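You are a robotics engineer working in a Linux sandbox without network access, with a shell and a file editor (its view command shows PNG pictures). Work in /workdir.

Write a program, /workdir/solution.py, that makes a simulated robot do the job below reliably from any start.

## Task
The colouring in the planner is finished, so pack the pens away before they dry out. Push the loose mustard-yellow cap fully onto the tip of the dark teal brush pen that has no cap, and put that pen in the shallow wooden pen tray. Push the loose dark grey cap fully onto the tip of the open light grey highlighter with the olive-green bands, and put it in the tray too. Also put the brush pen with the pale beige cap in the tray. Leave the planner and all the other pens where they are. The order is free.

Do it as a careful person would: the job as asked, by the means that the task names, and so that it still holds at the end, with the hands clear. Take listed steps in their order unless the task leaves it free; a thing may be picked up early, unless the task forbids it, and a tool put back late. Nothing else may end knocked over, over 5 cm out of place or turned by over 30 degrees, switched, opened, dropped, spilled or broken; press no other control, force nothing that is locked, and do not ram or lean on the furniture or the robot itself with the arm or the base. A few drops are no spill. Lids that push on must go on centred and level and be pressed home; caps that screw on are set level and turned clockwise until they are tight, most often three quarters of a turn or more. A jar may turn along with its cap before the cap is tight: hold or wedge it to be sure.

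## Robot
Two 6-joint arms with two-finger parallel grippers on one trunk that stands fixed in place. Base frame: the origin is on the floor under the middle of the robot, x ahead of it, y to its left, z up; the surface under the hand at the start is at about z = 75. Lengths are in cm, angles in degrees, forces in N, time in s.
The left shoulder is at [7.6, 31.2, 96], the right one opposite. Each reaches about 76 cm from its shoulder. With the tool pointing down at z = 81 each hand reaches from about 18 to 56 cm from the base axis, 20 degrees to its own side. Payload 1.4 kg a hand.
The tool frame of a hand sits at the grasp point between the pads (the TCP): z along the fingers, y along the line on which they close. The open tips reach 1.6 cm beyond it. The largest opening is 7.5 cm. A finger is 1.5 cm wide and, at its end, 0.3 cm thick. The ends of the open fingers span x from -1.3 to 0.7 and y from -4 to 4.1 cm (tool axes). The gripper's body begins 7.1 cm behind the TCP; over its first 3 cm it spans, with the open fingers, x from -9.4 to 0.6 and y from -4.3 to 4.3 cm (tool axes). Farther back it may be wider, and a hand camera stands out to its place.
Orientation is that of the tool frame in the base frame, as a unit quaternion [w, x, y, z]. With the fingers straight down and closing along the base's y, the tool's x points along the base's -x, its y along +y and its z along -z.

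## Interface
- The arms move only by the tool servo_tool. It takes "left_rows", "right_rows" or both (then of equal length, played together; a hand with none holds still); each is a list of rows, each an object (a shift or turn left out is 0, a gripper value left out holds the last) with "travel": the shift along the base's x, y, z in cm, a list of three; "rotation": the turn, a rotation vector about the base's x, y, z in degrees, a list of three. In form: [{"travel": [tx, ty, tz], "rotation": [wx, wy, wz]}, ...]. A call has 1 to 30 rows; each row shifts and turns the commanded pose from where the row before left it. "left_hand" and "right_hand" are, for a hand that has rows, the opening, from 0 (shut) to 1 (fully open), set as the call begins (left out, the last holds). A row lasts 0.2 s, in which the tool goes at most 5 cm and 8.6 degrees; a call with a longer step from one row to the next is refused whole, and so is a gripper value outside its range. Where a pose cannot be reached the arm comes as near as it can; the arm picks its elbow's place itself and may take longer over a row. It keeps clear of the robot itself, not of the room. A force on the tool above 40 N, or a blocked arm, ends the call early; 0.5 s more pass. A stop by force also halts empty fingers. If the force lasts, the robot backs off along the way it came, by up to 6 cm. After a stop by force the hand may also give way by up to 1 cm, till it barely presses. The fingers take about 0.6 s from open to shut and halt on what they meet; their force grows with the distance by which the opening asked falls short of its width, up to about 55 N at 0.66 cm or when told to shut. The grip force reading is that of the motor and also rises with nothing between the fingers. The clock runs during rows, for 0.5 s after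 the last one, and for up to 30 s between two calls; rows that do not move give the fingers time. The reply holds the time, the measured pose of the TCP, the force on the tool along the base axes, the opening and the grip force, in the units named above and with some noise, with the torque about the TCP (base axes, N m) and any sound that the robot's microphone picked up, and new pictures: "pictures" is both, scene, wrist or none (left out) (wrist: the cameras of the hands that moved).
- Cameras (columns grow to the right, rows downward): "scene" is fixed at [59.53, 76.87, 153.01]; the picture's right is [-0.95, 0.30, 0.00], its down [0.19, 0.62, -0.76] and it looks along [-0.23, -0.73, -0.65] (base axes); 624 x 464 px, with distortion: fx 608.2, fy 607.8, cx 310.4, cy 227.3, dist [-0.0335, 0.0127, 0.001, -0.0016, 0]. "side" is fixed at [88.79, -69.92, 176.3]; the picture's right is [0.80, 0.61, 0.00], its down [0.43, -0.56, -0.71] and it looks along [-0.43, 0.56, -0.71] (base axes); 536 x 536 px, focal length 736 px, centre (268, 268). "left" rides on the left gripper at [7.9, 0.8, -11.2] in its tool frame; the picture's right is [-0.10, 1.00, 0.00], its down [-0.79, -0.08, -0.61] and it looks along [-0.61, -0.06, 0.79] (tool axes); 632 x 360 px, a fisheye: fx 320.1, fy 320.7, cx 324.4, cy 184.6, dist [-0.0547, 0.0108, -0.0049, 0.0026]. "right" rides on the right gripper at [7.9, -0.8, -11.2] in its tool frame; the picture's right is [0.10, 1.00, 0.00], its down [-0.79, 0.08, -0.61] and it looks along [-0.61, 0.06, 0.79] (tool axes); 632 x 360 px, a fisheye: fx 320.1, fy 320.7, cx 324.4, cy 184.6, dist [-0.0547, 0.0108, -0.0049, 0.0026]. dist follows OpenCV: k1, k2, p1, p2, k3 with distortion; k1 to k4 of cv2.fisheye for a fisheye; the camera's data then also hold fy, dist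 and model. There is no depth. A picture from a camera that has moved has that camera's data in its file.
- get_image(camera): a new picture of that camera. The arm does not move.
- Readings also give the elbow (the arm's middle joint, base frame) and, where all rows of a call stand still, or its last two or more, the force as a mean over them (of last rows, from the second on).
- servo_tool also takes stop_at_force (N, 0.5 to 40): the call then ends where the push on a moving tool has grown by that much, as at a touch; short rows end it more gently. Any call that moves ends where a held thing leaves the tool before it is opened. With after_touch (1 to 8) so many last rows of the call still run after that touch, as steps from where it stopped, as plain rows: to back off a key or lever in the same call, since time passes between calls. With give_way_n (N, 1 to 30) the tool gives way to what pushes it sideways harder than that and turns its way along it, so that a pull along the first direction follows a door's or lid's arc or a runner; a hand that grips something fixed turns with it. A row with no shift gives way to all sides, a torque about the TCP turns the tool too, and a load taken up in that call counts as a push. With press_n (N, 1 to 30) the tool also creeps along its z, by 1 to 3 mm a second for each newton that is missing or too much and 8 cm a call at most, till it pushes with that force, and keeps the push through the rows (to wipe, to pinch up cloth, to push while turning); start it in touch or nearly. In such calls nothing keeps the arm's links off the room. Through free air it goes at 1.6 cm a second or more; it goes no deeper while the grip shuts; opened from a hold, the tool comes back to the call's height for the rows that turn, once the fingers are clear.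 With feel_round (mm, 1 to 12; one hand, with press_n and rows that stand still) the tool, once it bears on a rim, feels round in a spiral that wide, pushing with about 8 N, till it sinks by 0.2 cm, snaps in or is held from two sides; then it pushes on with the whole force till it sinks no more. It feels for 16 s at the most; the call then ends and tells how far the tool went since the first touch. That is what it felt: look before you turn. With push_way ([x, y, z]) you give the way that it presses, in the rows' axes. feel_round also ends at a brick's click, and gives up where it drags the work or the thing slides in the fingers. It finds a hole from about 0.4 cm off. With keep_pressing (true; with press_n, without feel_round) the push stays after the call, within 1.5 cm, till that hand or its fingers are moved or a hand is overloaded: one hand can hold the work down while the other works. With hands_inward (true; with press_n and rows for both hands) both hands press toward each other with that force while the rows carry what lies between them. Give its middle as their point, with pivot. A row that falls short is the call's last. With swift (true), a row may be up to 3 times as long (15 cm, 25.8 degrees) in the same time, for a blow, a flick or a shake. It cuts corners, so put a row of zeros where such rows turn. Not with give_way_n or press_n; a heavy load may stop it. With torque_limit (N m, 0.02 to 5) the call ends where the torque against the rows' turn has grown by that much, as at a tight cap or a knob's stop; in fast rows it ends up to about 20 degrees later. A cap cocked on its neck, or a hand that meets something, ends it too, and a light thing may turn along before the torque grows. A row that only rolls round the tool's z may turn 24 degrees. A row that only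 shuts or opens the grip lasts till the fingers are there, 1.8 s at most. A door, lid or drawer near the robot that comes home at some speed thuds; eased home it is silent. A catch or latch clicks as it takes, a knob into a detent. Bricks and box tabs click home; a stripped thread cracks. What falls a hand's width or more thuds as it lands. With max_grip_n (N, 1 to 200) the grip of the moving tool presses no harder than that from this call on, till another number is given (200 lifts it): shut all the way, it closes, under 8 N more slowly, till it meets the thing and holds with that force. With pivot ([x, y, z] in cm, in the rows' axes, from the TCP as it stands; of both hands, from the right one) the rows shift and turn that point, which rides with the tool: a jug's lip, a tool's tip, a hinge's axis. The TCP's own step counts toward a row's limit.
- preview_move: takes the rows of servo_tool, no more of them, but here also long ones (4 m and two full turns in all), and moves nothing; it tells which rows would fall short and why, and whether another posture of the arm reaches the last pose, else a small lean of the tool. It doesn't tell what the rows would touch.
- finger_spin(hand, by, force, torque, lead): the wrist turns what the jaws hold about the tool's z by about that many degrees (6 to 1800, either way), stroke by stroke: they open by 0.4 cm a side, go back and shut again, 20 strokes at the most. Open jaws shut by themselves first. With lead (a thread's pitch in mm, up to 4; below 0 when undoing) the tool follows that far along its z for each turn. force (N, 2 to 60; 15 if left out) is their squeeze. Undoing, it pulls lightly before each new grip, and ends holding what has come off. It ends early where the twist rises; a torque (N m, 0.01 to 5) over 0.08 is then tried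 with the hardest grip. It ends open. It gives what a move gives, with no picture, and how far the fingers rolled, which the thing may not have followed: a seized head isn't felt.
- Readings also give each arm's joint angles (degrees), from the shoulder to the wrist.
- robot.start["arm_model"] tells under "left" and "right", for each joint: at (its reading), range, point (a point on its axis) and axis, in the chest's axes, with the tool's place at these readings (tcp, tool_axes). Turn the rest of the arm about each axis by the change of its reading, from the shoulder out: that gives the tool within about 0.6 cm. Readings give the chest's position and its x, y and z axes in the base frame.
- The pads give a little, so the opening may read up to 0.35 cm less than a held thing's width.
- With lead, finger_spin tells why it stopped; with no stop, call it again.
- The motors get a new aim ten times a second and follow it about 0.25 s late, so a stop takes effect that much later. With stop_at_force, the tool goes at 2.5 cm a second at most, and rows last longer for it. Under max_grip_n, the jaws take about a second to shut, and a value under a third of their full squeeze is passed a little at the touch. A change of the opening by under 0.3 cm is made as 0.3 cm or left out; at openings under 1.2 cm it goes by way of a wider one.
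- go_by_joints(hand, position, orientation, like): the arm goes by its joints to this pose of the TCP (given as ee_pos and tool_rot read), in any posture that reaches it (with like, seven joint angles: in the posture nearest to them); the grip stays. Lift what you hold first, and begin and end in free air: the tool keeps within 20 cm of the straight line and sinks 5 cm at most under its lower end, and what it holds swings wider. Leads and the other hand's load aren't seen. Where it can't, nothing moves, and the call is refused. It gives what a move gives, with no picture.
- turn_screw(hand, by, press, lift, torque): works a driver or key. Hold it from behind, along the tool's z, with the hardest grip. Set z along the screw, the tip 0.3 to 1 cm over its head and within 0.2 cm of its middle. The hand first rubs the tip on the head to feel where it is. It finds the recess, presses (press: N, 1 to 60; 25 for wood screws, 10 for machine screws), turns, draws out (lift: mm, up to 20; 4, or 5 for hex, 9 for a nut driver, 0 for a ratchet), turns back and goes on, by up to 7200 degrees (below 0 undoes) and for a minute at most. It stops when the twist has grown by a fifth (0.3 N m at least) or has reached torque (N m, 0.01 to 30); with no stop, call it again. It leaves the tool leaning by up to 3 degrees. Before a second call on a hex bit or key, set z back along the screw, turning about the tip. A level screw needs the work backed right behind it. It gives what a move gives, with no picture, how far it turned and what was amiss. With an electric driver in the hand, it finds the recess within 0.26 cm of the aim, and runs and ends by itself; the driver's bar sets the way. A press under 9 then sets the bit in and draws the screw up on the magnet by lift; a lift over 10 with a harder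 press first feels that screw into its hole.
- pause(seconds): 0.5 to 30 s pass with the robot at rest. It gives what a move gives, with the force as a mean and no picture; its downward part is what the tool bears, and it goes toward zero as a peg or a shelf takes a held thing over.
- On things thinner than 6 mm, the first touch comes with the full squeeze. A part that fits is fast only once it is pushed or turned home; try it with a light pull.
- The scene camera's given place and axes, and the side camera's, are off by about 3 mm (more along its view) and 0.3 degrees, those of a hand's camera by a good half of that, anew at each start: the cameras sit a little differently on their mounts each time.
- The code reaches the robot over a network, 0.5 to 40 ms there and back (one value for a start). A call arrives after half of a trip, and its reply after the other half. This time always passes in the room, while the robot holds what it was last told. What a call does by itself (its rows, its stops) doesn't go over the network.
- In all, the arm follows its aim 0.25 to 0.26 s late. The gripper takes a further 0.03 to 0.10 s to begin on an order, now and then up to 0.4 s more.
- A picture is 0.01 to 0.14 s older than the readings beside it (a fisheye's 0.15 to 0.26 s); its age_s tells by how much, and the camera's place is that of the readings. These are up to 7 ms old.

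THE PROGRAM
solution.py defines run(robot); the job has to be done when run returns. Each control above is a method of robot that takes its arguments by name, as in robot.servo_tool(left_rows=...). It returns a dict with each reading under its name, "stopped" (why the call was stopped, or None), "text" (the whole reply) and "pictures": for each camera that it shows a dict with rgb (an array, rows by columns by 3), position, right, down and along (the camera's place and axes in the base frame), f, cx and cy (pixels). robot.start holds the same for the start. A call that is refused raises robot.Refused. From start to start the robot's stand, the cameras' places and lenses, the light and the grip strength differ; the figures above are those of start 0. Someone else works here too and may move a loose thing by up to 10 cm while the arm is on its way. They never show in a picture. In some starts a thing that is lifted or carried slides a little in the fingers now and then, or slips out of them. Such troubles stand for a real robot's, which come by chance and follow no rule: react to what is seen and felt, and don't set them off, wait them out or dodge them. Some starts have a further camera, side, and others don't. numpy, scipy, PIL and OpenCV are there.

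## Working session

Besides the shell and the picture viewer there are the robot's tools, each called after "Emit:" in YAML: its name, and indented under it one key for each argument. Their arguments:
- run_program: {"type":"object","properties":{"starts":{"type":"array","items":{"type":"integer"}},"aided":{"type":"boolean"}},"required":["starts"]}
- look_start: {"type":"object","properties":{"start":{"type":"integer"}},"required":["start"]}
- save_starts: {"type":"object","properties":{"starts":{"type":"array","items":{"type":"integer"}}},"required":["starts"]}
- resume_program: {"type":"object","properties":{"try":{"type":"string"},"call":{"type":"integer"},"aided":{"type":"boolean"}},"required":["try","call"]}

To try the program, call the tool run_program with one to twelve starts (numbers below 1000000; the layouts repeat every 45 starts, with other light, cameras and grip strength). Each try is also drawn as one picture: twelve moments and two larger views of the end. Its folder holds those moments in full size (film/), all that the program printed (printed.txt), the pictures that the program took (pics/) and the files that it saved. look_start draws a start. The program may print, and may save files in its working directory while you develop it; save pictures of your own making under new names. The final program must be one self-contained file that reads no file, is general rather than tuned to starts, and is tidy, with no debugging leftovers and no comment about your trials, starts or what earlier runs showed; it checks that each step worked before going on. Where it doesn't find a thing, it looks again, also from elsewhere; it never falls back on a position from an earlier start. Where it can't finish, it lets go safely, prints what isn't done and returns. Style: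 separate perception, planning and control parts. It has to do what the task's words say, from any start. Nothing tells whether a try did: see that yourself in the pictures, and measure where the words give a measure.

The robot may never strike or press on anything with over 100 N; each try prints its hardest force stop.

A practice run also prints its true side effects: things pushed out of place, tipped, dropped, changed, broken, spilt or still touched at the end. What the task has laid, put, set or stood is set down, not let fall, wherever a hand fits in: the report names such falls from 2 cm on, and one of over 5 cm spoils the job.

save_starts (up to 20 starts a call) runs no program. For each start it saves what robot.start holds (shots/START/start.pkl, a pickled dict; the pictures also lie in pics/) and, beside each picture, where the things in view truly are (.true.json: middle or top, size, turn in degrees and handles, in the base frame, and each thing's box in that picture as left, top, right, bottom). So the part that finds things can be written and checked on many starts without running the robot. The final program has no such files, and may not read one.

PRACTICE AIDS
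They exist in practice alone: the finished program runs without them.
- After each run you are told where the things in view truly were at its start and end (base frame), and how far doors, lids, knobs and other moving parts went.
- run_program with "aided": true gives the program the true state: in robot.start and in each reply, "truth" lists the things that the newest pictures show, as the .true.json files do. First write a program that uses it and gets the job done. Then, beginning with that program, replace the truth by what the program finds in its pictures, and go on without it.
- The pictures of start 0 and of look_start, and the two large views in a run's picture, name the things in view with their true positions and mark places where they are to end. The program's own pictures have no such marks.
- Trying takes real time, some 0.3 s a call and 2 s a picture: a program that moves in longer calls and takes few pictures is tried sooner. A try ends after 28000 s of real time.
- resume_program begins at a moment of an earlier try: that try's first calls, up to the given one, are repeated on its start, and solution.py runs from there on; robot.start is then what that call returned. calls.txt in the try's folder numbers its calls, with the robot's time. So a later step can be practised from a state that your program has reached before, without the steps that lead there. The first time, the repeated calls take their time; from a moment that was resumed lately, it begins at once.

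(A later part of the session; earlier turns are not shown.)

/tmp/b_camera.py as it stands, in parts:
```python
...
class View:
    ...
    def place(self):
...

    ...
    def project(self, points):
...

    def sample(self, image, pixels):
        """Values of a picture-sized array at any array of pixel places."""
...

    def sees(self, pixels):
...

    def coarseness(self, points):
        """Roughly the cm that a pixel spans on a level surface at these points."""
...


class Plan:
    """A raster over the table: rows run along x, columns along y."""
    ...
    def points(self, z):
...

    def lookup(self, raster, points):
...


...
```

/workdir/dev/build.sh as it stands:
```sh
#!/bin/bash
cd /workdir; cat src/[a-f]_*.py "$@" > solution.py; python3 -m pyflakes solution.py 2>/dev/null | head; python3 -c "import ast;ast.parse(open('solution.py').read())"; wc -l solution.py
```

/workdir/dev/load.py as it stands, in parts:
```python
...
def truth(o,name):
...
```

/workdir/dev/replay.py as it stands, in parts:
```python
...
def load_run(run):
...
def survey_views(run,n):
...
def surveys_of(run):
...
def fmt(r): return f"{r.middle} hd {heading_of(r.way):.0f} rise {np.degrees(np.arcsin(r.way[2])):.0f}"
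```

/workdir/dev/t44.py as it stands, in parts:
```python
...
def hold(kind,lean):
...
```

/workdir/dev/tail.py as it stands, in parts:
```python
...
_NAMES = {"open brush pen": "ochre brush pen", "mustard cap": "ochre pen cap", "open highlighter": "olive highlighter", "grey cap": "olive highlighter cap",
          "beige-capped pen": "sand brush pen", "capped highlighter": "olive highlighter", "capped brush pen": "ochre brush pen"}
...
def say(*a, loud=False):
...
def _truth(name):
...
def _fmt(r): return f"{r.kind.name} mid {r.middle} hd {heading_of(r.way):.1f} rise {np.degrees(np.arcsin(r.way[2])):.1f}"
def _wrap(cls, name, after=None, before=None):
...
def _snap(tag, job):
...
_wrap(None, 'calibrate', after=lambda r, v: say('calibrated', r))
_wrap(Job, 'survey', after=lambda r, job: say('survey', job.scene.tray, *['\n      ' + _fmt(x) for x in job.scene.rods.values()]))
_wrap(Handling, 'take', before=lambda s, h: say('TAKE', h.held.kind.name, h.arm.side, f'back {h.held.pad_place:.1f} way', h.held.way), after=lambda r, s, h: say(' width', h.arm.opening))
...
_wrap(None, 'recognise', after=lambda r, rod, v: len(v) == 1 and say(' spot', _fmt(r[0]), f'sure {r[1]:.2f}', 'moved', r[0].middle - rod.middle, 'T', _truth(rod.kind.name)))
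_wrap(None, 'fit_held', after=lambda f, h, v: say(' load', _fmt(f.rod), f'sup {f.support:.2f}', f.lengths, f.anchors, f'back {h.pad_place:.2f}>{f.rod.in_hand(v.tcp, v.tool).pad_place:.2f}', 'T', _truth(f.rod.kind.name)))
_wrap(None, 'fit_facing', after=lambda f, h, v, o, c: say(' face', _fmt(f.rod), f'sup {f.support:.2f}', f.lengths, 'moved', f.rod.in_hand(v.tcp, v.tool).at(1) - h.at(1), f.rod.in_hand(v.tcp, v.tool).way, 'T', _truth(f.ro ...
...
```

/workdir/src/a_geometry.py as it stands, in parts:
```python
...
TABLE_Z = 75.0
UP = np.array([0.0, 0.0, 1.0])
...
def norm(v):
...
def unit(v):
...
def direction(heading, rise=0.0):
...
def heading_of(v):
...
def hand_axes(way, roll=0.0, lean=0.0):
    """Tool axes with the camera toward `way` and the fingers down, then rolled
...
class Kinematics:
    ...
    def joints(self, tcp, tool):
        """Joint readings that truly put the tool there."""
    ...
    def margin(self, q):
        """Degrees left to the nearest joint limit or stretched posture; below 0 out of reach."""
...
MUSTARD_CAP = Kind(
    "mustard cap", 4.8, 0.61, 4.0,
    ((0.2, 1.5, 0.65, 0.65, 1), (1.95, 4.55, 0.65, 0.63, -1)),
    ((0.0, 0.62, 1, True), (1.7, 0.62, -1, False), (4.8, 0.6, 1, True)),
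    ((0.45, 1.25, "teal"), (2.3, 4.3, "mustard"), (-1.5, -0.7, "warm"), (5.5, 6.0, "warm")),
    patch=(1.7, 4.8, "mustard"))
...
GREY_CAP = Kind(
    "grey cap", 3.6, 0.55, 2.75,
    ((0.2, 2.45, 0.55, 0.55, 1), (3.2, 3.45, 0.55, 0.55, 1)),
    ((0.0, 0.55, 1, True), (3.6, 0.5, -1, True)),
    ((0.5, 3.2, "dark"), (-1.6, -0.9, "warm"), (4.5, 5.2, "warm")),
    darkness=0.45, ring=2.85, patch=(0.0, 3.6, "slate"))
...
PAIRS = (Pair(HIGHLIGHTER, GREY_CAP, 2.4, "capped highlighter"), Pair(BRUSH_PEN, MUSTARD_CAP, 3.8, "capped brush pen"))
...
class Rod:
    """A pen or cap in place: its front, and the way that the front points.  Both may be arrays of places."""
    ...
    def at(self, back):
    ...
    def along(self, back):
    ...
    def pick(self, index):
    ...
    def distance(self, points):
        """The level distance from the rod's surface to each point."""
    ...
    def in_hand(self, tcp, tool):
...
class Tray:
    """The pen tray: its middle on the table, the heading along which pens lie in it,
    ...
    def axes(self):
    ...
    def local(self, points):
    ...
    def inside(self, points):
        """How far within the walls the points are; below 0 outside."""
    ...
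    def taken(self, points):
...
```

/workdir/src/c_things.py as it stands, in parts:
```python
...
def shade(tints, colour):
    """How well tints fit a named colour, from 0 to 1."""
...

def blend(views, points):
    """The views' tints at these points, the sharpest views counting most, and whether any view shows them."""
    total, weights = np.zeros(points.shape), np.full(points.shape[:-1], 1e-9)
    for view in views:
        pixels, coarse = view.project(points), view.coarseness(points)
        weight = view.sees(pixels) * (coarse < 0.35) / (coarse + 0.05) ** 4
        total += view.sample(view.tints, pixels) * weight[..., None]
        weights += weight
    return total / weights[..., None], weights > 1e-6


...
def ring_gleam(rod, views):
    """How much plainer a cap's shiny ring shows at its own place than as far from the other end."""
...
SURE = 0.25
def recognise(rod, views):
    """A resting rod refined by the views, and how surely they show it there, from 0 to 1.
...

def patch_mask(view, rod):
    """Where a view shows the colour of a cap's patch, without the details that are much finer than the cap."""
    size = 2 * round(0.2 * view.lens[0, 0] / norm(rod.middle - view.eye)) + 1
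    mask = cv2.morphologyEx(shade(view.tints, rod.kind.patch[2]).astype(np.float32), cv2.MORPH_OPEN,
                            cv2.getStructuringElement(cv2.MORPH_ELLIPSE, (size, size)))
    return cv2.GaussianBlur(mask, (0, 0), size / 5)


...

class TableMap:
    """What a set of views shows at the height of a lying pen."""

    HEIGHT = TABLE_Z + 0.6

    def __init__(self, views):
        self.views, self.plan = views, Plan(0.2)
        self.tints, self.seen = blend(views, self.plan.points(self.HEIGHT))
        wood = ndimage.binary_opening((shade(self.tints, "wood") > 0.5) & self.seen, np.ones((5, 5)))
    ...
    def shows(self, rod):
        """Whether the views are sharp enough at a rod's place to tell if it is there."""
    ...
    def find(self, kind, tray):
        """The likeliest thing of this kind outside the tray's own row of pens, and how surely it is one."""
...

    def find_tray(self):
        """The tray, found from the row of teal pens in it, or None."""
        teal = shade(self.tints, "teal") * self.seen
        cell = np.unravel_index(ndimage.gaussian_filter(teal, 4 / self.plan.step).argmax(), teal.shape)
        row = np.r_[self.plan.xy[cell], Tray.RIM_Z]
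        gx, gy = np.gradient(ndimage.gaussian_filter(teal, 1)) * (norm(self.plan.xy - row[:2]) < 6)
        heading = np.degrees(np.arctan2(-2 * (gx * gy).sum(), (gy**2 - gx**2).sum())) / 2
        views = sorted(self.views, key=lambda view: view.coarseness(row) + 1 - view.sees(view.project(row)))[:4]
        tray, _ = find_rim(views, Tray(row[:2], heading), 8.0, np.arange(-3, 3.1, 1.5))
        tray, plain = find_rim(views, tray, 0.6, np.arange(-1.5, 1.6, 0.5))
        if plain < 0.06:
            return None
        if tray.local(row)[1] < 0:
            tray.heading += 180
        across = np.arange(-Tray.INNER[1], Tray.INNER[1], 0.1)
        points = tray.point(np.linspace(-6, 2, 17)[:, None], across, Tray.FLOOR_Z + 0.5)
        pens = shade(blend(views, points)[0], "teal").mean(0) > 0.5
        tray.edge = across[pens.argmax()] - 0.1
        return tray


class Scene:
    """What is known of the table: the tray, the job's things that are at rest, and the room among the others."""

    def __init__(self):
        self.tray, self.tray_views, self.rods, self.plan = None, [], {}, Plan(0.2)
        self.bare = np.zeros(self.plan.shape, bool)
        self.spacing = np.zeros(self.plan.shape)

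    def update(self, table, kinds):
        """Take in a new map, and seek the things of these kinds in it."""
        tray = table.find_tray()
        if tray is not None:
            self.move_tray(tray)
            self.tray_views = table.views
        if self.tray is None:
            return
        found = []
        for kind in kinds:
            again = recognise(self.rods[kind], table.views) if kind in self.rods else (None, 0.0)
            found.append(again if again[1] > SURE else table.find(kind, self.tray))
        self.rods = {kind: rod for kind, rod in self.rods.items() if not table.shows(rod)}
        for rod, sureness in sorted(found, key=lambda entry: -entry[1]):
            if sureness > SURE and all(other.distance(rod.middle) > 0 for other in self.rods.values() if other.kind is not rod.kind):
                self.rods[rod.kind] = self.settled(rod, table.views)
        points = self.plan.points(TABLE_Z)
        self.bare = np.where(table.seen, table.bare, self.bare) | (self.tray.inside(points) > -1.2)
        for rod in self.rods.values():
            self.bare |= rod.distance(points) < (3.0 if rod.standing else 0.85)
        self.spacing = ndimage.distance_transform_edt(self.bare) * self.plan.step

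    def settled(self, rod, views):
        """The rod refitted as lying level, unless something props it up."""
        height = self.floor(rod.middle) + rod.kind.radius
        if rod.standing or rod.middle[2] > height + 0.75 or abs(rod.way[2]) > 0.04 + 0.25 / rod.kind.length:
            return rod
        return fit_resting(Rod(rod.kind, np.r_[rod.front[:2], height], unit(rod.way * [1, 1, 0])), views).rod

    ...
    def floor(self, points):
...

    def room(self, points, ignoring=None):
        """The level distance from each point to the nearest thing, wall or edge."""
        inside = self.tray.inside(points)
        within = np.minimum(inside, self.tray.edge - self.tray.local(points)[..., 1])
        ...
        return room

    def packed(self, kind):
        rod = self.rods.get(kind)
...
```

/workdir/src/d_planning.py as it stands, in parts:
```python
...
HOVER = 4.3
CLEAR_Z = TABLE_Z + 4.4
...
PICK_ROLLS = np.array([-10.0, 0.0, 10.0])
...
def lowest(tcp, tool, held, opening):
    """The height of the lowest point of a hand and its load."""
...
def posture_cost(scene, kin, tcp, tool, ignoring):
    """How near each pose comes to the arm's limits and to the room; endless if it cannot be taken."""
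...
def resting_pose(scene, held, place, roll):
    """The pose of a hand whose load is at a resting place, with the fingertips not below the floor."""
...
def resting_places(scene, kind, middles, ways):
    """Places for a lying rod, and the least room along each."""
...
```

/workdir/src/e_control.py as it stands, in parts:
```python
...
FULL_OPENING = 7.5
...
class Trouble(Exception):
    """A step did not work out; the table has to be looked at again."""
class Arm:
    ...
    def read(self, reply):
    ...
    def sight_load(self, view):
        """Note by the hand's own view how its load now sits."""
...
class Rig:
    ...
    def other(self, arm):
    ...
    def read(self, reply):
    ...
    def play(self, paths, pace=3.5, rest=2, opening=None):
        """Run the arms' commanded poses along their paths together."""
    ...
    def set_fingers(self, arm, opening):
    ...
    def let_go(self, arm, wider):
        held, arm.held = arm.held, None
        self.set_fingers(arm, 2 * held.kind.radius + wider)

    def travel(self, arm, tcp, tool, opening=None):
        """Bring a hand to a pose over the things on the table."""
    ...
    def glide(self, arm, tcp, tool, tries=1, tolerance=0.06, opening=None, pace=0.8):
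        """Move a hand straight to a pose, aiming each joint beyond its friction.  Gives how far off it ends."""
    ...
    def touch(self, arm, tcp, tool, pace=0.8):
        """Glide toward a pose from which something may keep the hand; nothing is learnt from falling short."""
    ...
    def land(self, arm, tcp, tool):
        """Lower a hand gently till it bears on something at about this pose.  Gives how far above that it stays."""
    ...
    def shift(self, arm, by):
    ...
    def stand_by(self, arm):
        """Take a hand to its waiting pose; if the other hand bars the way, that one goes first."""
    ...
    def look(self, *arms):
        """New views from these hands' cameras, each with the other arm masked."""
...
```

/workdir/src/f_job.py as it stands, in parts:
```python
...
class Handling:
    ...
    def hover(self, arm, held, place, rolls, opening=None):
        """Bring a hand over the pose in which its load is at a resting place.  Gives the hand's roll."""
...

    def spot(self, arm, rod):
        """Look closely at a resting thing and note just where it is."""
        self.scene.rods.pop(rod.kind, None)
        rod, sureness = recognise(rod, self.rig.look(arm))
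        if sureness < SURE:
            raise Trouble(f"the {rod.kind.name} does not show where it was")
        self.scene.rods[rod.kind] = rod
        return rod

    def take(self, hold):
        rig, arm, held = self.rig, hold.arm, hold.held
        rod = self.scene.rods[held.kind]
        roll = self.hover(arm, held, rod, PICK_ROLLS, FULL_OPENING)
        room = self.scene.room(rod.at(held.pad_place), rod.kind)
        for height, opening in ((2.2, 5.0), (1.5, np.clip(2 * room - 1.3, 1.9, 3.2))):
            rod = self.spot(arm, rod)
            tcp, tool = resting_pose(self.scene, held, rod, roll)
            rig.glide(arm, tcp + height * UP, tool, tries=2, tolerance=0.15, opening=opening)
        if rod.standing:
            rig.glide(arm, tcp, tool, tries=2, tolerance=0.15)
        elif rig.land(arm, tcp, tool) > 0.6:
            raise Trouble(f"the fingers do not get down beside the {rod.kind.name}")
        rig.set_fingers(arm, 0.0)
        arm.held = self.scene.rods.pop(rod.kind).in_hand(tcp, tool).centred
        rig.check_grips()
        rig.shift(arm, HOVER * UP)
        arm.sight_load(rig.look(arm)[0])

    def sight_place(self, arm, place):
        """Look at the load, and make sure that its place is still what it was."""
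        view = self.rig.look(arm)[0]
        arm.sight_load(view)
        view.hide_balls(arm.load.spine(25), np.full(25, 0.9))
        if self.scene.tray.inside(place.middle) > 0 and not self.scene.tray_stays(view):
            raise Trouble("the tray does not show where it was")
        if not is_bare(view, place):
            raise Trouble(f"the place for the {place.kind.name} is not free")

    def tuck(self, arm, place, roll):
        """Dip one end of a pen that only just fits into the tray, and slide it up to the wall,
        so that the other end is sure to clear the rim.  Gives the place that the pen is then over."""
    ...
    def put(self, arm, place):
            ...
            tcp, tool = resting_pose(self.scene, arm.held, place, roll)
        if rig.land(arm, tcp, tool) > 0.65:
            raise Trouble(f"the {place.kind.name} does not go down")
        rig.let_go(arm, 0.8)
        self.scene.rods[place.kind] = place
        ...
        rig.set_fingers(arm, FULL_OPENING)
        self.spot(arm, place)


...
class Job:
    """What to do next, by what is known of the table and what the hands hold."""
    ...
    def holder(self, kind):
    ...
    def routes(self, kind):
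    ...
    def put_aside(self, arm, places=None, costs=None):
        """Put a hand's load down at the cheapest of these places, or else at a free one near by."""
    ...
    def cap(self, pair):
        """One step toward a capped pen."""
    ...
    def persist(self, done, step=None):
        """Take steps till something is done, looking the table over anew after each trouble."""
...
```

View /workdir/out/a.png

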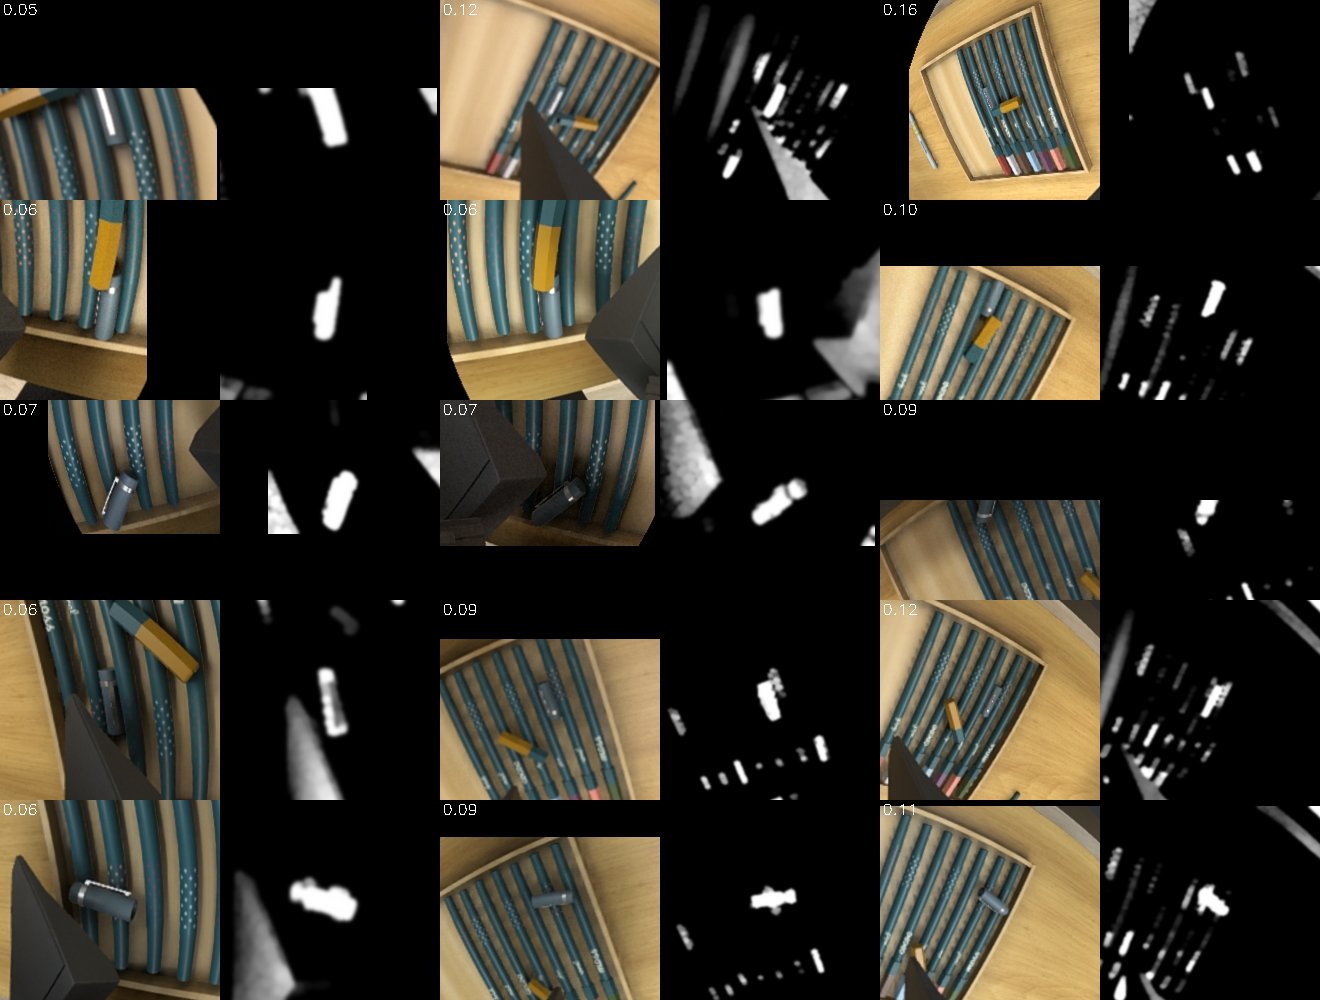

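```bash
cd /workdir; python3 - <<'EOF'
p='src/c_things.py'; s=open(p).read()
a=s.index('def patch_mask'); b=s.index('class TableMap')
s=s[:a]+'''def patch_mask(view, kind):
    """Where a view shows the colour of a cap's patch, without the details that are much finer than the cap."""
    size = 2 * round(0.17 * view.lens[0, 0] / (view.eye[2] - TABLE_Z)) + 1
    mask = cv2.morphologyEx(shade(view.tints, kind.patch[2]).astype(np.float32), cv2.MORPH_OPEN,
                            cv2.getStructuringElement(cv2.MORPH_ELLIPSE, (size, size)))
    return cv2.GaussianBlur(mask, (0, 0), size / 5)


def patch_likeness(rod, views, masks):
    """How well each of an array of places shows a cap's patch of colour, and none of that colour round it."""
    first, last, _ = rod.kind.patch
    spine, total, weights = rod.along(np.linspace(first + 0.25, last - 0.25, 7)), 0.0, 1e-9
    for view, mask in zip(views, masks):
        across = np.cross(unit(spine[:, 3] - view.eye), rod.way)
        slant = norm(across)[:, None]
        beyond = rod.way * (0.25 + (0.25 + rod.kind.radius * np.sqrt(1 - slant**2)) / slant)
        lengthwise = np.concatenate([spine, spine[:, :1] + beyond[:, None], spine[:, -1:] - beyond[:, None]], 1)
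        sideways = (rod.kind.radius * np.array([-0.6, 0, 0.6, -1.5, 1.5]))[:, None] * unit(across)[:, None]
        pixels = view.project(lengthwise[:, :, None] + sideways[:, None])
        shades, seen = view.sample(mask, pixels), view.sees(pixels)
        around = np.c_[shades[:, :7, 3:].mean(1), shades[:, 7:, :3].mean(2)]
        weight = seen.mean((1, 2)) ** 12 * slant[:, 0] ** 2 / (view.coarseness(spine[:, 3]) + 0.05) ** 4
        total += weight * (shades * seen)[:, :7, :3].mean((1, 2)) * (1 - 0.7 * around).prod(1)
        weights += weight
    return total / weights


def recognise_patch(rod, views, swing=10.0):
    """Like recognise, for a cap that lies among other things: its place is refined by its colour alone,
    and its heading is doubted by `swing`."""
    kind, chance, lift = rod.kind, np.random.default_rng(0), 0.5 * (len(views) > 1)
    centre, masks = np.mean(kind.patch[:2]), [patch_mask(view, kind) for view in views]
    state = np.r_[rod.at(centre), heading_of(rod.way), np.degrees(np.arcsin(rod.way[2]))]
    spread = np.array([0.6, 0.6, lift, swing, 6 * lift])
    for _ in range(10):
        trials = state + spread * chance.standard_normal((600, 5))
        ways = direction(trials[:, 3], trials[:, 4])
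        scores = patch_likeness(Rod(kind, trials[:, :3] + centre * ways, ways), views, masks)
        best = trials[np.argsort(0.0004 * trials[:, 4] ** 2 - scores)[:10]]
        state, spread = best[0], 0.4 * spread + 0.35 * best.std(0)
    way = direction(*state[3:])
    return Rod(kind, state[:3] + centre * way, way), scores.max()


def right_way_round(rod, views):
    """A cap found by its patch, turned end for end if its ring or its collar shows on the other side."""
    def evidence(rod):
        if rod.kind.ring:
            return ring_gleam(rod, views)
        first, last, colour = rod.kind.colours[0]
        across = np.array([-0.4, 0.0, 0.4])[:, None, None] * unit(np.cross(rod.way, UP))
        return shade(blend(views, rod.along(np.linspace(first, last, 5)) + across)[0], colour).mean()

    return max(rod, Rod(rod.kind, rod.at(sum(rod.kind.patch[:2])), -rod.way), key=evidence)


'''+s[b:]
s=s.replace('''def blend(views, points):
    """The views' tints at these points, the sharpest views counting most, and whether any view shows them."""
    total, weights = np.zeros(points.shape), np.full(points.shape[:-1], 1e-9)
    for view in views:
        pixels, coarse = view.project(points), view.coarseness(points)
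        weight = view.sees(pixels) * (coarse < 0.35) / (coarse + 0.05) ** 4
        total += view.sample(view.tints, pixels) * weight[..., None]
        weights += weight
    return total / weights[..., None], weights > 1e-6
''','''def blend(views, points, images=None):
    """The views' tints (or other images of theirs) at these points, the sharpest views counting most,
    and whether any view shows them."""
    total, weights = 0.0, np.full(points.shape[:-1], 1e-9)
    for view, image in zip(views, images or [view.tints for view in views]):
        pixels, coarse = view.project(points), view.coarseness(points)
        weight = view.sees(pixels) * (coarse < 0.35) / (coarse + 0.05) ** 4
        total += view.sample(np.atleast_3d(image), pixels) * weight[..., None]
        weights += weight
    return total / weights[..., None], weights > 1e-6


def sharpest(views, point, count):
    """The views that show a point best."""
    return sorted(views, key=lambda view: view.coarseness(point) + 1 - view.sees(view.project(point)))[:count]
''')
s=s.replace('''        views = sorted(self.views, key=lambda view: view.coarseness(row) + 1 - view.sees(view.project(row)))[:4]
''','''        views = sharpest(self.views, row, 4)
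''')
s=s.replace('''    def find_tray(self):''','''    def patches(self, kind, heights):
        """How much of a cap's patch colour shows round each place at these heights."""
        masks = [patch_mask(view, kind) for view in self.views]
        shades = [blend(self.views, self.plan.points(height), masks)[0][..., 0] for height in heights]
        return ndimage.gaussian_filter(shades, 0.4 / self.plan.step, axes=(1, 2))

    def find_fallen(self, kind, before, allowed):
        """Like find, for a cap among other things; its colour must be new there since the map `before`."""
        heights, found = TABLE_Z + np.array([0.7, 1.3, 2.1]), []
        old = ndimage.maximum_filter(before.patches(kind, heights), (1, 5, 5))
        new = (self.patches(kind, heights) - old) * allowed
        while new.max() > 0.15 and len(found) < 6:
            level, *cell = np.unravel_index(new.argmax(), new.shape)
            point = np.r_[self.plan.xy[tuple(cell)], heights[level]]
            new[:, norm(self.plan.xy - point[:2]) < 2.5] = 0
            views, way = sharpest(self.views, point, 5), direction(0)
            rod, sureness = recognise_patch(Rod(kind, point + np.mean(kind.patch[:2]) * way, way), views, 70.0)
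            known = self.plan.lookup(old[level], rod.along(np.linspace(*kind.patch[:2], 5))).mean()
            found.append((right_way_round(rod, views), sureness * (1 - known) * self.plan.lookup(allowed, rod.middle)))
        self.found = found
        return max(found, key=lambda entry: entry[1], default=(None, 0.0))

    def find_tray(self):''')
open(p,'w').write(s)
EOF
cat > dev/t52.py <<'EOF'
# colour-patch search: true candidate and best false one, per logged survey
exec(open('/workdir/dev/replay.py').read())
import time
NAMES={MUSTARD_CAP:'ochre pen cap',GREY_CAP:'olive highlighter cap'}
for run in sys.argv[1:]:
  log,_=load_run(run); B=TableMap(survey_views(run,surveys_of(run)[0])[1])
  for n in surveys_of(run)[1:]:
    try: J,V=survey_views(run,n)
    except Exception as e: print(run,n,'skip',e); continue
    if len(V)<3: continue
    T=TableMap(V); tray=J.scene.tray
    for kind,pair in ((GREY_CAP,PAIRS[0]),(MUSTARD_CAP,PAIRS[1])):
        if pair in J.capped: continue
        allowed=(T.on_table|(tray.inside(T.plan.xy)>-1))
        for k,r in J.scene.rods.items():
            if k is not kind: allowed&=r.distance(T.plan.xy) >0.2 if False else r.distance(T.plan.points(0))>0.2
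        t=[truth(log[v.n][2],NAMES[kind]) for v in V]; t=[x for x in t if x and 'centre' in x]; t0=time.time()
        T.find_fallen(kind,B,allowed); res=sorted(T.found,key=lambda e:-e[1])
        print(run,n,len(V),kind.name,'HELD' if J.holder(kind) else '',t and (t[0]['centre'],t[0]['yaw'],t[0]['tilt']),f'{time.time()-t0:.1f}s',' | '.join(f'{s:.2f} '+fmt(r) for r,s in res[:2]))
EOF
python3 -c "import scipy;print(scipy.__version__)"; python3 dev/t52.py 020_start0 020_start1 020_start2 020_start3 020_start5
```

```text
1.16.1
020_start0 86 14 grey cap  ([36.3, 1.3, 76.2], 180.0, 91) 2.2s 0.56 [35.94  1.49 76.62] hd -178 rise 0 | 0.19 [40.88 -0.56 75.8 ] hd -3 rise -0
020_start0 86 14 mustard cap  ([37.4, 4.7, 77.1], -175.0, 91) 1.7s 0.78 [37.33  4.76 77.  ] hd -88 rise 4 | 0.77 [37.33  4.71 76.94] hd -90 rise 4
020_start1 90 14 grey cap  ([25.0, -1.5, 76.0], -89.0, 91) 2.0s 0.81 [24.63 -1.35 76.38] hd -178 rise -2 | 0.22 [68.83  6.49 76.46] hd 139 rise 0
020_start1 90 14 mustard cap  ([28.8, -1.3, 76.8], -100.0, 86) 1.7s 0.90 [28.63 -1.17 76.92] hd -9 rise -2 | 0.17 [73.81 34.13 76.82] hd 52 rise -2
020_start2 88 14 grey cap  ([20.7, 2.2, 77.0], -126.0, 101) 1.8s 0.72 [20.66  1.82 77.15] hd 142 rise 6 | 0.55 [19.63  1.98 75.87] hd 139 rise 6
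020_start2 88 14 mustard cap  ([32.3, 9.1, 77.2], -66.0, 92) 1.5s 0.94 [32.29  8.61 77.21] hd 26 rise -1 | 0.19 [65.7  37.63 78.17] hd 63 rise -3
020_start3 88 14 grey cap  ([29.6, 7.5, 76.1], 91.0, 91) 1.9s 0.61 [29.58  7.37 76.33] hd -178 rise 0 | 0.29 [18.27  0.78 76.88] hd -74 rise 0
020_start3 88 14 mustard cap  ([32.8, 3.8, 77.1], -47.0, 91) 1.7s 0.74 [32.89  3.64 76.8 ] hd 41 rise -2 | 0.73 [32.9   3.64 76.84] hd 40 rise 2
020_start5 87 14 grey cap  ([28.2, 4.1, 77.0], 167.0, 90) 2.1s 0.63 [28.27  4.41 77.12] hd -105 rise -3 | 0.62 [28.27  4.42 77.11] hd -103 rise -0
020_start5 87 14 mustard cap  ([37.2, -0.4, 77.2], -60.0, 94) 1.7s 0.73 [37.27 -0.1  77.18] hd 38 rise -1 | 0.32 [37.79  1.25 76.03] hd 28 rise 4
```

```bash
cd /workdir; (python3 dev/t52.py 019_start10 019_start13 019_start17 018_start0 018_start1 018_start3 > out/t52a.txt 2>&1 &); python3 dev/t52.py 019_start15 019_start18 019_start19 018_start8 018_start9 018_start10 > out/t52b.txt 2>&1; sleep 20; cat out/t52a.txt out/t52b.txt | cut -c1-210
```

```text
019_start10 89 7 grey cap  ([38.9, -24.7, 75.5], 26.0, 91) 1.8s 0.83 [ 39.13 -24.51  75.73] hd -65 rise -1 | 0.24 [46.59 35.35 77.45] hd -125 rise -1
019_start10 89 7 mustard cap  ([32.6, 28.0, 75.6], -90.0, 91) 1.3s 0.55 [32.29 27.64 75.8 ] hd -3 rise 2 | 0.28 [32.29 27.61 75.82] hd -2 rise 2
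019_start10 131 14 grey cap  ([38.9, -24.7, 75.5], 26.0, 91) 1.9s 0.89 [ 39.23 -24.55  75.61] hd -65 rise -2 | 0.55 [31.99 39.35 77.02] hd -103 rise 3
019_start10 131 14 mustard cap  ([32.6, 28.0, 75.6], -90.0, 91) 1.5s 0.55 [32.32 28.   75.51] hd 0 rise -0
019_start10 163 14 grey cap  ([38.9, -24.7, 75.5], 26.0, 91) 2.2s 0.85 [ 39.23 -24.68  75.71] hd -67 rise 0 | 0.21 [70.38 -0.79 75.4 ] hd 172 rise 0
019_start10 163 14 mustard cap  ([32.6, 28.0, 75.6], -90.0, 91) 1.9s 0.23 [16.75 -2.31 75.97] hd 77 rise -5 | 0.23 [16.65 -4.29 76.03] hd -86 rise 2
019_start10 193 14 grey cap  ([38.9, -24.7, 75.5], 26.0, 91) 1.9s 0.90 [ 39.23 -24.63  75.6 ] hd -65 rise -1 | 0.11 [72.69  2.91 76.68] hd -109 rise 2
019_start10 193 14 mustard cap  ([32.6, 28.0, 75.6], -90.0, 91) 1.3s 
019_start10 223 14 grey cap  ([38.9, -24.7, 75.5], 26.0, 91) 1.9s 0.82 [ 39.14 -24.57  75.71] hd -65 rise -1 | 0.47 [29.34 38.7  78.05] hd 71 rise -0
019_start10 223 14 mustard cap  ([32.6, 28.0, 75.6], -90.0, 91) 1.6s 0.25 [64.06 36.16 78.34] hd -117 rise 2 | 0.21 [67.68 38.81 76.72] hd 51 rise 1
019_start10 391 14 grey cap  ([38.9, -24.7, 75.5], 26.0, 91) 1.8s 0.88 [ 39.29 -24.62  75.56] hd -65 rise -1 | 0.49 [29.46 38.61 78.31] hd 71 rise -0
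019_start13 92 7 grey cap  ([35.8, -36.2, 75.5], 62.0, 91) 1.5s 0.22 [52.   32.08 77.01] hd -109 rise -2 | 0.18 [19.41 39.09 78.07] hd -73 rise 1
019_start13 92 7 mustard cap  ([37.6, 23.0, 75.6], -90.0, 91) 1.2s 0.59 [37.41 22.32 75.98] hd 8 rise -3 | 0.25 [37.48 22.69 75.74] hd 8 rise -3
019_start13 308 7 grey cap  ([29.7, -12.0, 76.1], -106.0, 91) 1.5s 0.20 [19.2  39.54 77.95] hd -72 rise -1 | 0.20 [18.68 40.99 77.48] hd 108 rise 1
019_start13 308 7 mustard cap  ([37.6, 23.0, 75.6], -90.0, 91) 1.3s 0.65 [37.21 20.99 76.89] hd 17 rise -5 | 0.27 [37.46 22.56 75.82] hd 8 rise -3
019_start15 202 14 mustard cap  ([45.6, -4.4, 75.6], -165.0, 91) 1.7s 0.59 [45.2  -4.69 75.65] hd -80 rise 5 | 0.57 [45.19 -4.69 75.66] hd -78 rise 2
019_start15 233 14 mustard cap  ([45.6, -4.4, 75.6], -165.0, 91) 1.6s 0.60 [45.24 -4.7  75.61] hd -80 rise 4 | 0.59 [45.27 -4.69 75.55] hd -80 rise 4
019_start15 265 14 mustard cap  ([45.6, -4.4, 75.6], -165.0, 91) 1.8s 0.63 [45.17 -4.47 75.73] hd -82 rise 5 | 0.51 [44.62 -5.71 76.69] hd -84 rise 4
018_start8 266 14 mustard cap  ([41.3, -33.1, 75.6], -172.0, 91) 1.5s 0.92 [ 41.33 -33.2   75.38] hd -80 rise -0 | 0.81 [ 40.9  -33.18  76.18] hd -79 rise -1
```

```bash
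cd /workdir; python3 - <<'EOF'
p='src/c_things.py'; s=open(p).read()
s=s.replace('''        trials = state + spread * chance.standard_normal((600, 5))
''','''        trials = state + spread * chance.standard_normal((600, 5))
        trials[:, 2] = np.clip(trials[:, 2], TABLE_Z + kind.radius, Tray.RIM_Z + 0.8)
''')
s=s.replace('''        self.found = found
''','')
s=s.replace('''    """What is known of the table: the tray, the job's things that are at rest, and the room among the others."""

    def __init__(self):
        self.tray, self.tray_views, self.rods, self.plan = None, [], {}, Plan(0.2)
''','''    """What is known of the table: the tray, the job's things that are at rest, and the room among the others.
    `jumbled` names the caps that have fallen among other things and are known by their colour alone."""

    def __init__(self):
        self.tray, self.tray_views, self.first_table = None, [], None
        self.rods, self.jumbled, self.plan = {}, set(), Plan(0.2)
''')
a=s.index("        found = []\n        for kind in kinds:"); b=s.index("    def settled(")
s=s[:a]+'''        self.first_table = self.first_table or table
        self.seek(table, kinds)
        for kind in kinds:
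            if kind.patch and kind not in self.rods:
                self.seek_fallen(table, kind)
        points = self.plan.points(TABLE_Z)
        self.bare = np.where(table.seen, table.bare, self.bare) | (self.tray.inside(points) > -1.2)
        for rod in self.rods.values():
            self.bare |= rod.distance(points) < (3.0 if rod.standing else 0.85)
        self.spacing = ndimage.distance_transform_edt(self.bare) * self.plan.step

    def seek(self, table, kinds):
        """Find the things that lie in the open; a thing whose place the map does not show is taken to have stayed."""
        self.rods = {kind: rod for kind, rod in self.rods.items() if kind not in self.jumbled}
        self.jumbled, found = set(), []
        for kind in kinds:
            again = recognise(self.rods[kind], table.views) if kind in self.rods else (None, 0.0)
            found.append(again if again[1] > SURE else table.find(kind, self.tray))
        self.rods = {kind: rod for kind, rod in self.rods.items() if not table.shows(rod)}
        for rod, sureness in sorted(found, key=lambda entry: -entry[1]):
            if sureness > SURE and self.apart(rod.middle, rod.kind) > 0:
                self.rods[rod.kind] = self.settled(rod, table.views)

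    def seek_fallen(self, table, kind):
        points = self.plan.points(TABLE_Z)
        allowed = (table.on_table | (self.tray.inside(points) > -1)) & (self.apart(points, kind) > 0.2)
        rod, sureness = table.find_fallen(kind, self.first_table, allowed)
        if sureness > 0.4:
            self.rods[kind] = rod
            self.jumbled.add(kind)

'''+s[b:]
a=s.index("    def room(self"); b=s.index("    def packed(")
s=s[:a]+'''    def apart(self, points, ignoring=None):
        """The level distance from each point to the nearest of the job's things."""
        distances = [rod.distance(points) for kind, rod in self.rods.items() if kind is not ignoring]
        return np.min(distances, 0, initial=np.inf)

    def room(self, points, ignoring=None):
        """The level distance from each point to the nearest thing, wall or edge."""
        inside = self.tray.inside(points)
        within = np.minimum(inside, self.tray.edge - self.tray.local(points)[..., 1])
        room = np.where(inside > 0, within, np.minimum(self.plan.lookup(self.spacing, points), -inside - Tray.WALL))
        return np.minimum(room, self.apart(points, ignoring))

    def hemmed_in(self, rod):
        """Whether a cap lies on the floor with no room for a finger beside it."""
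        tight = rod.kind in self.jumbled or self.room(rod.middle, rod.kind) < 0.95
        crosswise = self.tray.taken(rod.middle) and abs(rod.way @ self.tray.axes[1]) > 0.25
        low = rod.middle[2] < self.floor(rod.middle) + rod.kind.radius + 0.75
        return bool(rod.kind.patch) and not rod.standing and tight and low and not crosswise

'''+s[b:]
open(p,'w').write(s)

p='src/e_control.py'; s=open(p).read()
s=s.replace('''        held, arm.held = arm.held, None
        self.set_fingers(arm, 2 * held.kind.radius + wider)
''','''        width, arm.held = max(2 * arm.held.kind.radius, arm.opening), None
        self.set_fingers(arm, width + wider)
''')
open(p,'w').write(s)

p='src/f_job.py'; s=open(p).read()
a=s.index("    def spot(self"); b=s.index("    def sight_place(")
s=s[:a]+'''    def spot(self, arm, rod):
        """Look closely at a resting thing and note just where it is."""
        self.scene.rods.pop(rod.kind, None)
        rod, sureness = (recognise_patch if rod.kind in self.scene.jumbled else recognise)(rod, self.rig.look(arm))
        if sureness < SURE:
            raise Trouble(f"the {rod.kind.name} does not show where it was")
        self.scene.rods[rod.kind] = rod
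        return rod

    def get_down(self, arm, rod, tcp, tool):
        if self.rig.land(arm, tcp, tool) > 0.6:
            raise Trouble(f"the fingers do not get down beside the {rod.kind.name}")

    def wedge_in(self, arm, held, rod, roll):
        """Make room beside a cap that is hemmed in: set the shut fingers down beyond one of its ends, open them,
        and slide them along it.  Gives the cap's place on the floor."""
        scene, way = self.scene, unit(rod.way * [1, 1, 0])
        middle = np.r_[rod.middle[:2], scene.floor(rod.middle) + rod.kind.radius]
        rod = Rod(rod.kind, middle + way * rod.kind.length / 2, way)
        tcp, tool = resting_pose(scene, held, rod, roll)
        ends = rod.along([-2.2, rod.kind.length + 2.2])
        room = scene.tray.inside(ends) if scene.tray.taken(middle) else scene.room(ends, rod.kind)
        start = tcp + rod.at([-1.4, rod.kind.length + 1.4])[room.argmax()] - rod.at(held.pad_place)
        self.rig.glide(arm, start + 2.6 * UP, tool, opening=0.0)
        self.rig.glide(arm, start + 1.5 * UP, tool, tries=3, tolerance=0.1)
        self.get_down(arm, rod, start, tool)
        self.rig.set_fingers(arm, 2.2)
        self.rig.touch(arm, tcp, tool, pace=0.4)
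        return rod

    def take(self, hold):
        rig, scene, arm, held = self.rig, self.scene, hold.arm, hold.held
        rod = scene.rods[held.kind]
        roll = self.hover(arm, held, rod, PICK_ROLLS, FULL_OPENING)
        rod = self.spot(arm, rod)
        tcp, tool = resting_pose(scene, held, rod, roll)
        rig.glide(arm, tcp + 2.2 * UP, tool, tries=2, tolerance=0.15, opening=5.0)
        rod = self.spot(arm, rod)
        hemmed_in = scene.hemmed_in(rod)
        if hemmed_in:
            rod = self.wedge_in(arm, held, rod, roll)
        tcp, tool = resting_pose(scene, held, rod, roll)
        if not hemmed_in:
            opening = np.clip(2 * scene.room(rod.at(held.pad_place), rod.kind) - 1.3, 2.0, 3.2)
            rig.glide(arm, tcp + 1.5 * UP, tool, tries=2, tolerance=0.15, opening=opening)
        if rod.standing:
            rig.glide(arm, tcp, tool, tries=2, tolerance=0.15)
        elif rod.kind in scene.jumbled and not hemmed_in:
            rig.touch(arm, tcp, tool, pace=0.3)
        else:
            self.get_down(arm, rod, tcp, tool)
        rig.set_fingers(arm, 0.0)
        del scene.rods[rod.kind]
        scene.jumbled.discard(rod.kind)
        arm.held = rod.in_hand(tcp, tool).centred
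        if not arm.grips:
            rig.let_go(arm, 0.8)
            raise Trouble(f"the fingers have not closed on the {rod.kind.name} alone")
        rig.shift(arm, HOVER * UP)
        arm.sight_load(rig.look(arm)[0])

'''+s[b:]
open(p,'w').write(s)
EOF
grep -n "view.hide_balls(arm.load" src/f_job.py; cat dev/dry.py | head -60
```

```text
97:        view.hide_balls(arm.load.spine(25), np.full(25, 0.9))
# dry run: ideal arms, stubbed vision.  dry.py layout [seed with disturbances]
exec(open('/workdir/dev/fake.py').read())
from types import SimpleNamespace as NS
RUNS=('010_start0','010_start5','010_start6','010_start7')
class World:
    Refused=RuntimeError
    def __init__(s,layout,seed):
        run=RUNS[layout]; fn=f'/workdir/out/start_{run}.pkl'
        if not os.path.exists(fn): pickle.dump({k:v for k,v in pickle.load(open(f'/workdir/runs/{run}/log.pkl','rb'))[0][2].items() if k!='pictures'},open(fn,'wb'))
        s.start=pickle.load(open(fn,'rb')); m,h,e,R,s.bare,sp=pickle.load(open(f'/workdir/out/scene_{run}.pkl','rb'))
        s.tray=Tray(m,h,e); s.rods={KINDS[n]:Rod(KINDS[n],*v) for n,v in R.items()}; s.arms={k:Arm(s.start,k) for k in('left','right')}
        s.calls=0; s.rng=np.random.default_rng(seed); s.seed=seed; s.worst={}; s.moves=1 if seed else 0; s.slips=2 if seed else 0
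        s.cmd={k:a.kin.chain(a.q)[:2] for k,a in s.arms.items()}
    def note(s,k,v):
        if v<s.worst.get(k,(99,))[0]: s.worst[k]=(round(float(v),2),s.calls)
    def servo_tool(s,**k):
        s.calls+=1; o=dict(stopped=None,text='')
        for side,a in s.arms.items():
            if side+'_hand' in k:
                want=k[side+'_hand']*7.5
                if a.held and want>1.3:
                    r=a.load; z=75+0.5*(s.tray.inside(r.middle)>0)
                    if r.kind.name in('grey cap','mustard cap') and s.snapped: pass
                    else: s.rods[r.kind]=Rod(r.kind,np.r_[r.front[:2],z],DOWN) if r.standing else Rod(r.kind,np.r_[r.front[:2],z+r.kind.radius],unit(r.way*[1,1,0]))
                    a.held=None; s.snapped=False
                if want==0 and not a.held:
                    for kind,r in list(s.rods.items()):
                        if r.distance(a.pose[0]+a.pose[1][:,2])<0.3: a.held=s.rods.pop(kind).in_hand(*a.pose); a.held=JOB.lasthold.held if JOB.lasthold.held.kind is kind else a.held
                a.opening=max(want,2*a.held.kind.radius if a.held else 0)
            tcp,tool=s.cmd[side]
            for r in k.get(side+'_rows',[]):
                assert norm(np.array(r.get('travel',[0,0,0.])))<5 and norm(np.array(r.get('rotation',[0,0,0.])))<8.6
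                if r:
                    tcp=tcp+np.array(r['travel']); tool=turn(r['rotation'])@tool; a.q=a.kin.read_joints(tcp,tool)
                    b=a.kin.body(a.q); o2=s.arms['left' if side=='right' else 'right']
                    s.note('plat',(norm(np.maximum(np.maximum(PLATFORM[0]-b,b-PLATFORM[1]),0))-BODY_RADII).min())
                    s.note('arms',gap_between(b[3:],BODY_RADII[3:],o2.kin.body(o2.q)[3:],BODY_RADII[3:])); s.note('margin',a.kin.margin(a.q)); s.note('low',lowest(*a.pose,a.held,a.opening)-75)
            s.cmd[side]=tcp,tool
            if a.held and s.slips and len(k.get(side+'_rows',[]))>8 and s.rng.random()<0.06:
                r=a.load; way=unit(r.way*[1,1,0]); r=Rod(r.kind,np.r_[r.front[:2],75+r.kind.radius],way)
                if JOB.scene.room(r.spine(),r.kind).min()>1:
                    print('   SLIP',r.kind.name,r.middle); s.rods[r.kind]=r; a.held=None; a.opening=0; s.slips-=1; o['stopped']='left the tool'
            o[side+'_ee_pos']=tcp; o[side+'_tool_rot']=np.roll(Rotation.from_matrix(tool).as_quat(),1); o[side+'_grip_width']=a.opening
        return o
    snapped=False
DRAG=np.zeros(6)
def look(s,*arms): W.calls+=1; s.check_grips(); return [NS(tcp=a.pose[0],tool=a.pose[1],arm=a,hide_balls=lambda *x:0) for a in arms]
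Rig.look=look
calibrate=lambda v:1000
def TableMap(views): return NS(views=views,find_tray=lambda:Tray(W.tray.middle,W.tray.heading,W.tray.edge),find=lambda k,t:(W.rods.get(k),1.0*(k in W.rods)),shows=lambda r:True,seen=np.ones_like(W.bare),bare=W.bare)
def recognise(rod,views):
    t=W.rods.get(rod.kind)
    return (t,1.0) if t is not None and norm(t.middle-rod.middle)<1.2 else (rod,0.0)
Scene.settled=lambda s,r,v:r
fit_held=lambda h,v:Fit(h.carried(v.tcp,v.tool),1,np.array([2.]),2)
fit_facing=lambda h,v,o,c:Fit(h.carried(v.tcp,v.tool),1,np.array([2.,2]),0)
Scene.tray_stays=lambda s,v:True; is_bare=lambda v,p:True
def press(s,rest,f,*a):
    W.calls+=1
    if f>=14 and not W.snapped:
```

```bash
cd /workdir; python3 - <<'EOF'
p='src/f_job.py'; s=open(p).read()
a=s.index("    def spot(self"); b=s.index("    def sight_place(")
s=s[:a]+'''    def spot(self, arm, kind):
        """Look closely at a resting thing and note just where it is."""
        refine = recognise_patch if kind in self.scene.jumbled else recognise
        rod, sureness = refine(self.scene.rods.pop(kind), self.rig.look(arm))
        if sureness < SURE:
            raise Trouble(f"the {kind.name} does not show where it was")
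        self.scene.rods[kind] = rod
        return rod

    def get_down(self, arm, tcp, tool):
        if self.rig.land(arm, tcp, tool) > 0.6:
            raise Trouble(f"the {arm.side} hand does not get down to its place")

    def straddle(self, arm, held, rod, roll):
        """Lower the open fingers on both sides of a thing.  Gives its place in the hand."""
        tcp, tool = resting_pose(self.scene, held, rod, roll)
        opening = np.clip(2 * self.scene.room(rod.at(held.pad_place), rod.kind) - 1.3, 2.0, 3.2)
        self.rig.glide(arm, tcp + 1.5 * UP, tool, tries=2, tolerance=0.15, opening=opening)
        if rod.standing:
            self.rig.glide(arm, tcp, tool, tries=2, tolerance=0.15)
        elif rod.kind in self.scene.jumbled:
            self.rig.touch(arm, tcp, tool, pace=0.3)
        else:
            self.get_down(arm, tcp, tool)
        return rod.in_hand(tcp, tool)

    def wedge_in(self, arm, held, rod, roll):
        """Get the fingers on both sides of a cap that is hemmed in: set them down shut beyond one of its ends,
        open them, and slide them along it.  Gives its place in the hand."""
        scene, kind = self.scene, rod.kind
        rod = resting_places(scene, kind, rod.middle[None], unit(rod.way * [1, 1, 0])[None])[0].pick(0)
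        tcp, tool = resting_pose(scene, held, rod, roll)
        ends = rod.at([-2.2, kind.length + 2.2])
        room = scene.tray.inside(ends) if scene.tray.taken(rod.middle) else scene.room(ends, kind)
        start = tcp + rod.at([-1.4, kind.length + 1.4])[room.argmax()] - rod.at(held.pad_place)
        self.rig.glide(arm, start + 2.4 * UP, tool, opening=0.0)
        self.rig.glide(arm, start + 1.5 * UP, tool, tries=3, tolerance=0.1)
        self.get_down(arm, start, tool)
        self.rig.set_fingers(arm, 2.2)
        self.rig.touch(arm, tcp, tool, pace=0.4)
        self.get_down(arm, tcp, tool)
        return rod.in_hand(tcp, tool)

    def take(self, hold):
        rig, scene, arm, held, kind = self.rig, self.scene, hold.arm, hold.held, hold.held.kind
        roll = self.hover(arm, held, scene.rods[kind], PICK_ROLLS, FULL_OPENING)
        tcp, tool = resting_pose(scene, held, self.spot(arm, kind), roll)
        rig.glide(arm, tcp + 2.2 * UP, tool, tries=2, tolerance=0.15, opening=5.0)
        rod = self.spot(arm, kind)
        between = (self.wedge_in if scene.hemmed_in(rod) else self.straddle)(arm, held, rod, roll)
        rig.set_fingers(arm, 0.0)
        arm.held = between.centred
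        del scene.rods[kind]
        scene.jumbled.discard(kind)
        if not arm.grips:
            rig.let_go(arm, 0.8)
            raise Trouble(f"the fingers have not closed on the {kind.name} alone")
        rig.shift(arm, HOVER * UP)
        arm.sight_load(rig.look(arm)[0])

'''+s[b:]
s=s.replace('''        if rig.land(arm, tcp, tool) > 0.65:
            raise Trouble(f"the {place.kind.name} does not go down")
''','''        self.get_down(arm, tcp, tool)
''').replace("        self.spot(arm, place)\n","        self.spot(arm, place.kind)\n").replace("if self.rig.land(arm, tcp, tool) > 0.6:","if self.rig.land(arm, tcp, tool) > 0.65:")
open(p,'w').write(s)
p='dev/tail.py'; s=open(p).read()
s=s.replace("_wrap(None, 'fit_held'","""_wrap(None, 'recognise_patch', after=lambda r, rod, v, *a: len(v) == 1 and say(' patch', _fmt(r[0]), f'sure {r[1]:.2f}', 'moved', r[0].middle - rod.middle, 'T', _truth(rod.kind.name)))
_wrap(Handling, 'wedge_in', before=lambda *a: say(' WEDGE'))
_wrap(Rig, 'land', after=lambda r, *a: say(f'  land {r:.2f}'))
_wrap(None, 'fit_held'""",1)
s=s.replace("say('survey', job.scene.tray,","say('survey', job.scene.tray, [k.name for k in job.scene.jumbled],")
open(p,'w').write(s)
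EOF
cat > dev/exp_drop.py <<'EOF'

# experiment: let caps go over awkward places, then get them back
def drop_over(job, arm, point, rng):
    rig = job.rig
    for _ in range(400):
        tool = hand_axes(direction(rng.uniform(0, 360)), rng.uniform(-10, 10), rng.uniform(-10, 10))
        tcp = np.r_[point[:2], 85.0]; tcp[2] += CLEAR_Z + 0.5 - lowest(tcp, tool, arm.held, arm.opening)
        way = direction(rng.choice([-90, 90]) + rng.uniform(-30, 30))
        if min(arm.kin.margin(arm.kin.joints(tcp + k * way, tool)) for k in (-6, 6)) > 12 and all(np.isfinite(posture_cost(job.scene, arm.kin, (tcp + k * way)[None], tool[None], None)) for k in (-4, 0, 6)): break
    rig.stand_by(rig.other(arm)); rig.travel(arm, tcp - 3 * way, tool)
    path = arm.kin.joints(tcp + np.array([-1.0, 1.5, 4, 6])[:, None] * way, np.array([tool] * 4))
    arm.held = None
    rig.play({arm: path}, opening=3.0); rig.play({arm: [arm.aim]}, rest=6)
def _last_truth(kind):
    t = [t for l in REC.log[-30:] for t in l[2].get('truth', []) if t['name'] == _NAMES[kind.name] and 'centre' in t]
    return t and (t[-1]['centre'], t[-1]['yaw'], t[-1]['tilt'])
def _run(robot):
    job = Job(robot); rng = np.random.default_rng(int(abs(robot.start['right_ee_pos'][0] * 1000)))
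    def get(kind): job.persist(lambda: job.holder(kind), lambda: job.handling.take(job.routes(kind).best(lambda h: 0).hold))
    for kind in (GREY_CAP, MUSTARD_CAP):
        get(kind)
        for k in range(3 if kind is GREY_CAP else 2):
            arm = job.holder(kind)
            if not arm: break
            p = job.scene.tray.point(rng.uniform(-8, 9), rng.uniform(-1, 10) if k < 2 else rng.choice([-12, 12]) + rng.uniform(-1, 1), 0); say('DROP', kind.name, p)
            try: drop_over(job, arm, p, rng)
            except Trouble: pass
            job.stale = True; n = len(REC.log); job.persist(lambda: True); t = _last_truth(kind); j = kind in job.scene.jumbled
            get(kind); say('RESULT', kind.name, t, 'jumbled' if j else '', 'GOT' if job.holder(kind) else 'LOST', 'setbacks', job.setbacks, loud=True)
        if job.holder(kind): job.persist(lambda: not job.holder(kind), lambda: job.put_aside(job.holder(kind)))
    _snap('end', job)
EOF
sed -i 's/find=lambda k,t:/find_fallen=lambda *a:(None,0.0),on_table=True,find=lambda k,t:/' dev/dry.py
python3 dev/dry.py 0 2>&1 | tail -3; dev/build.sh dev/tail.py dev/exp_drop.py
```

```text
217 put left [37.8  -9.66 76.  ] 0.0
All three pens lie capped in the tray.
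calls 260 {'plat': (1.14, 223), 'arms': (4.98, 192), 'margin': (3.32, 1), 'low': (-0.66, 151)} cpu 19
2230 solution.py
```

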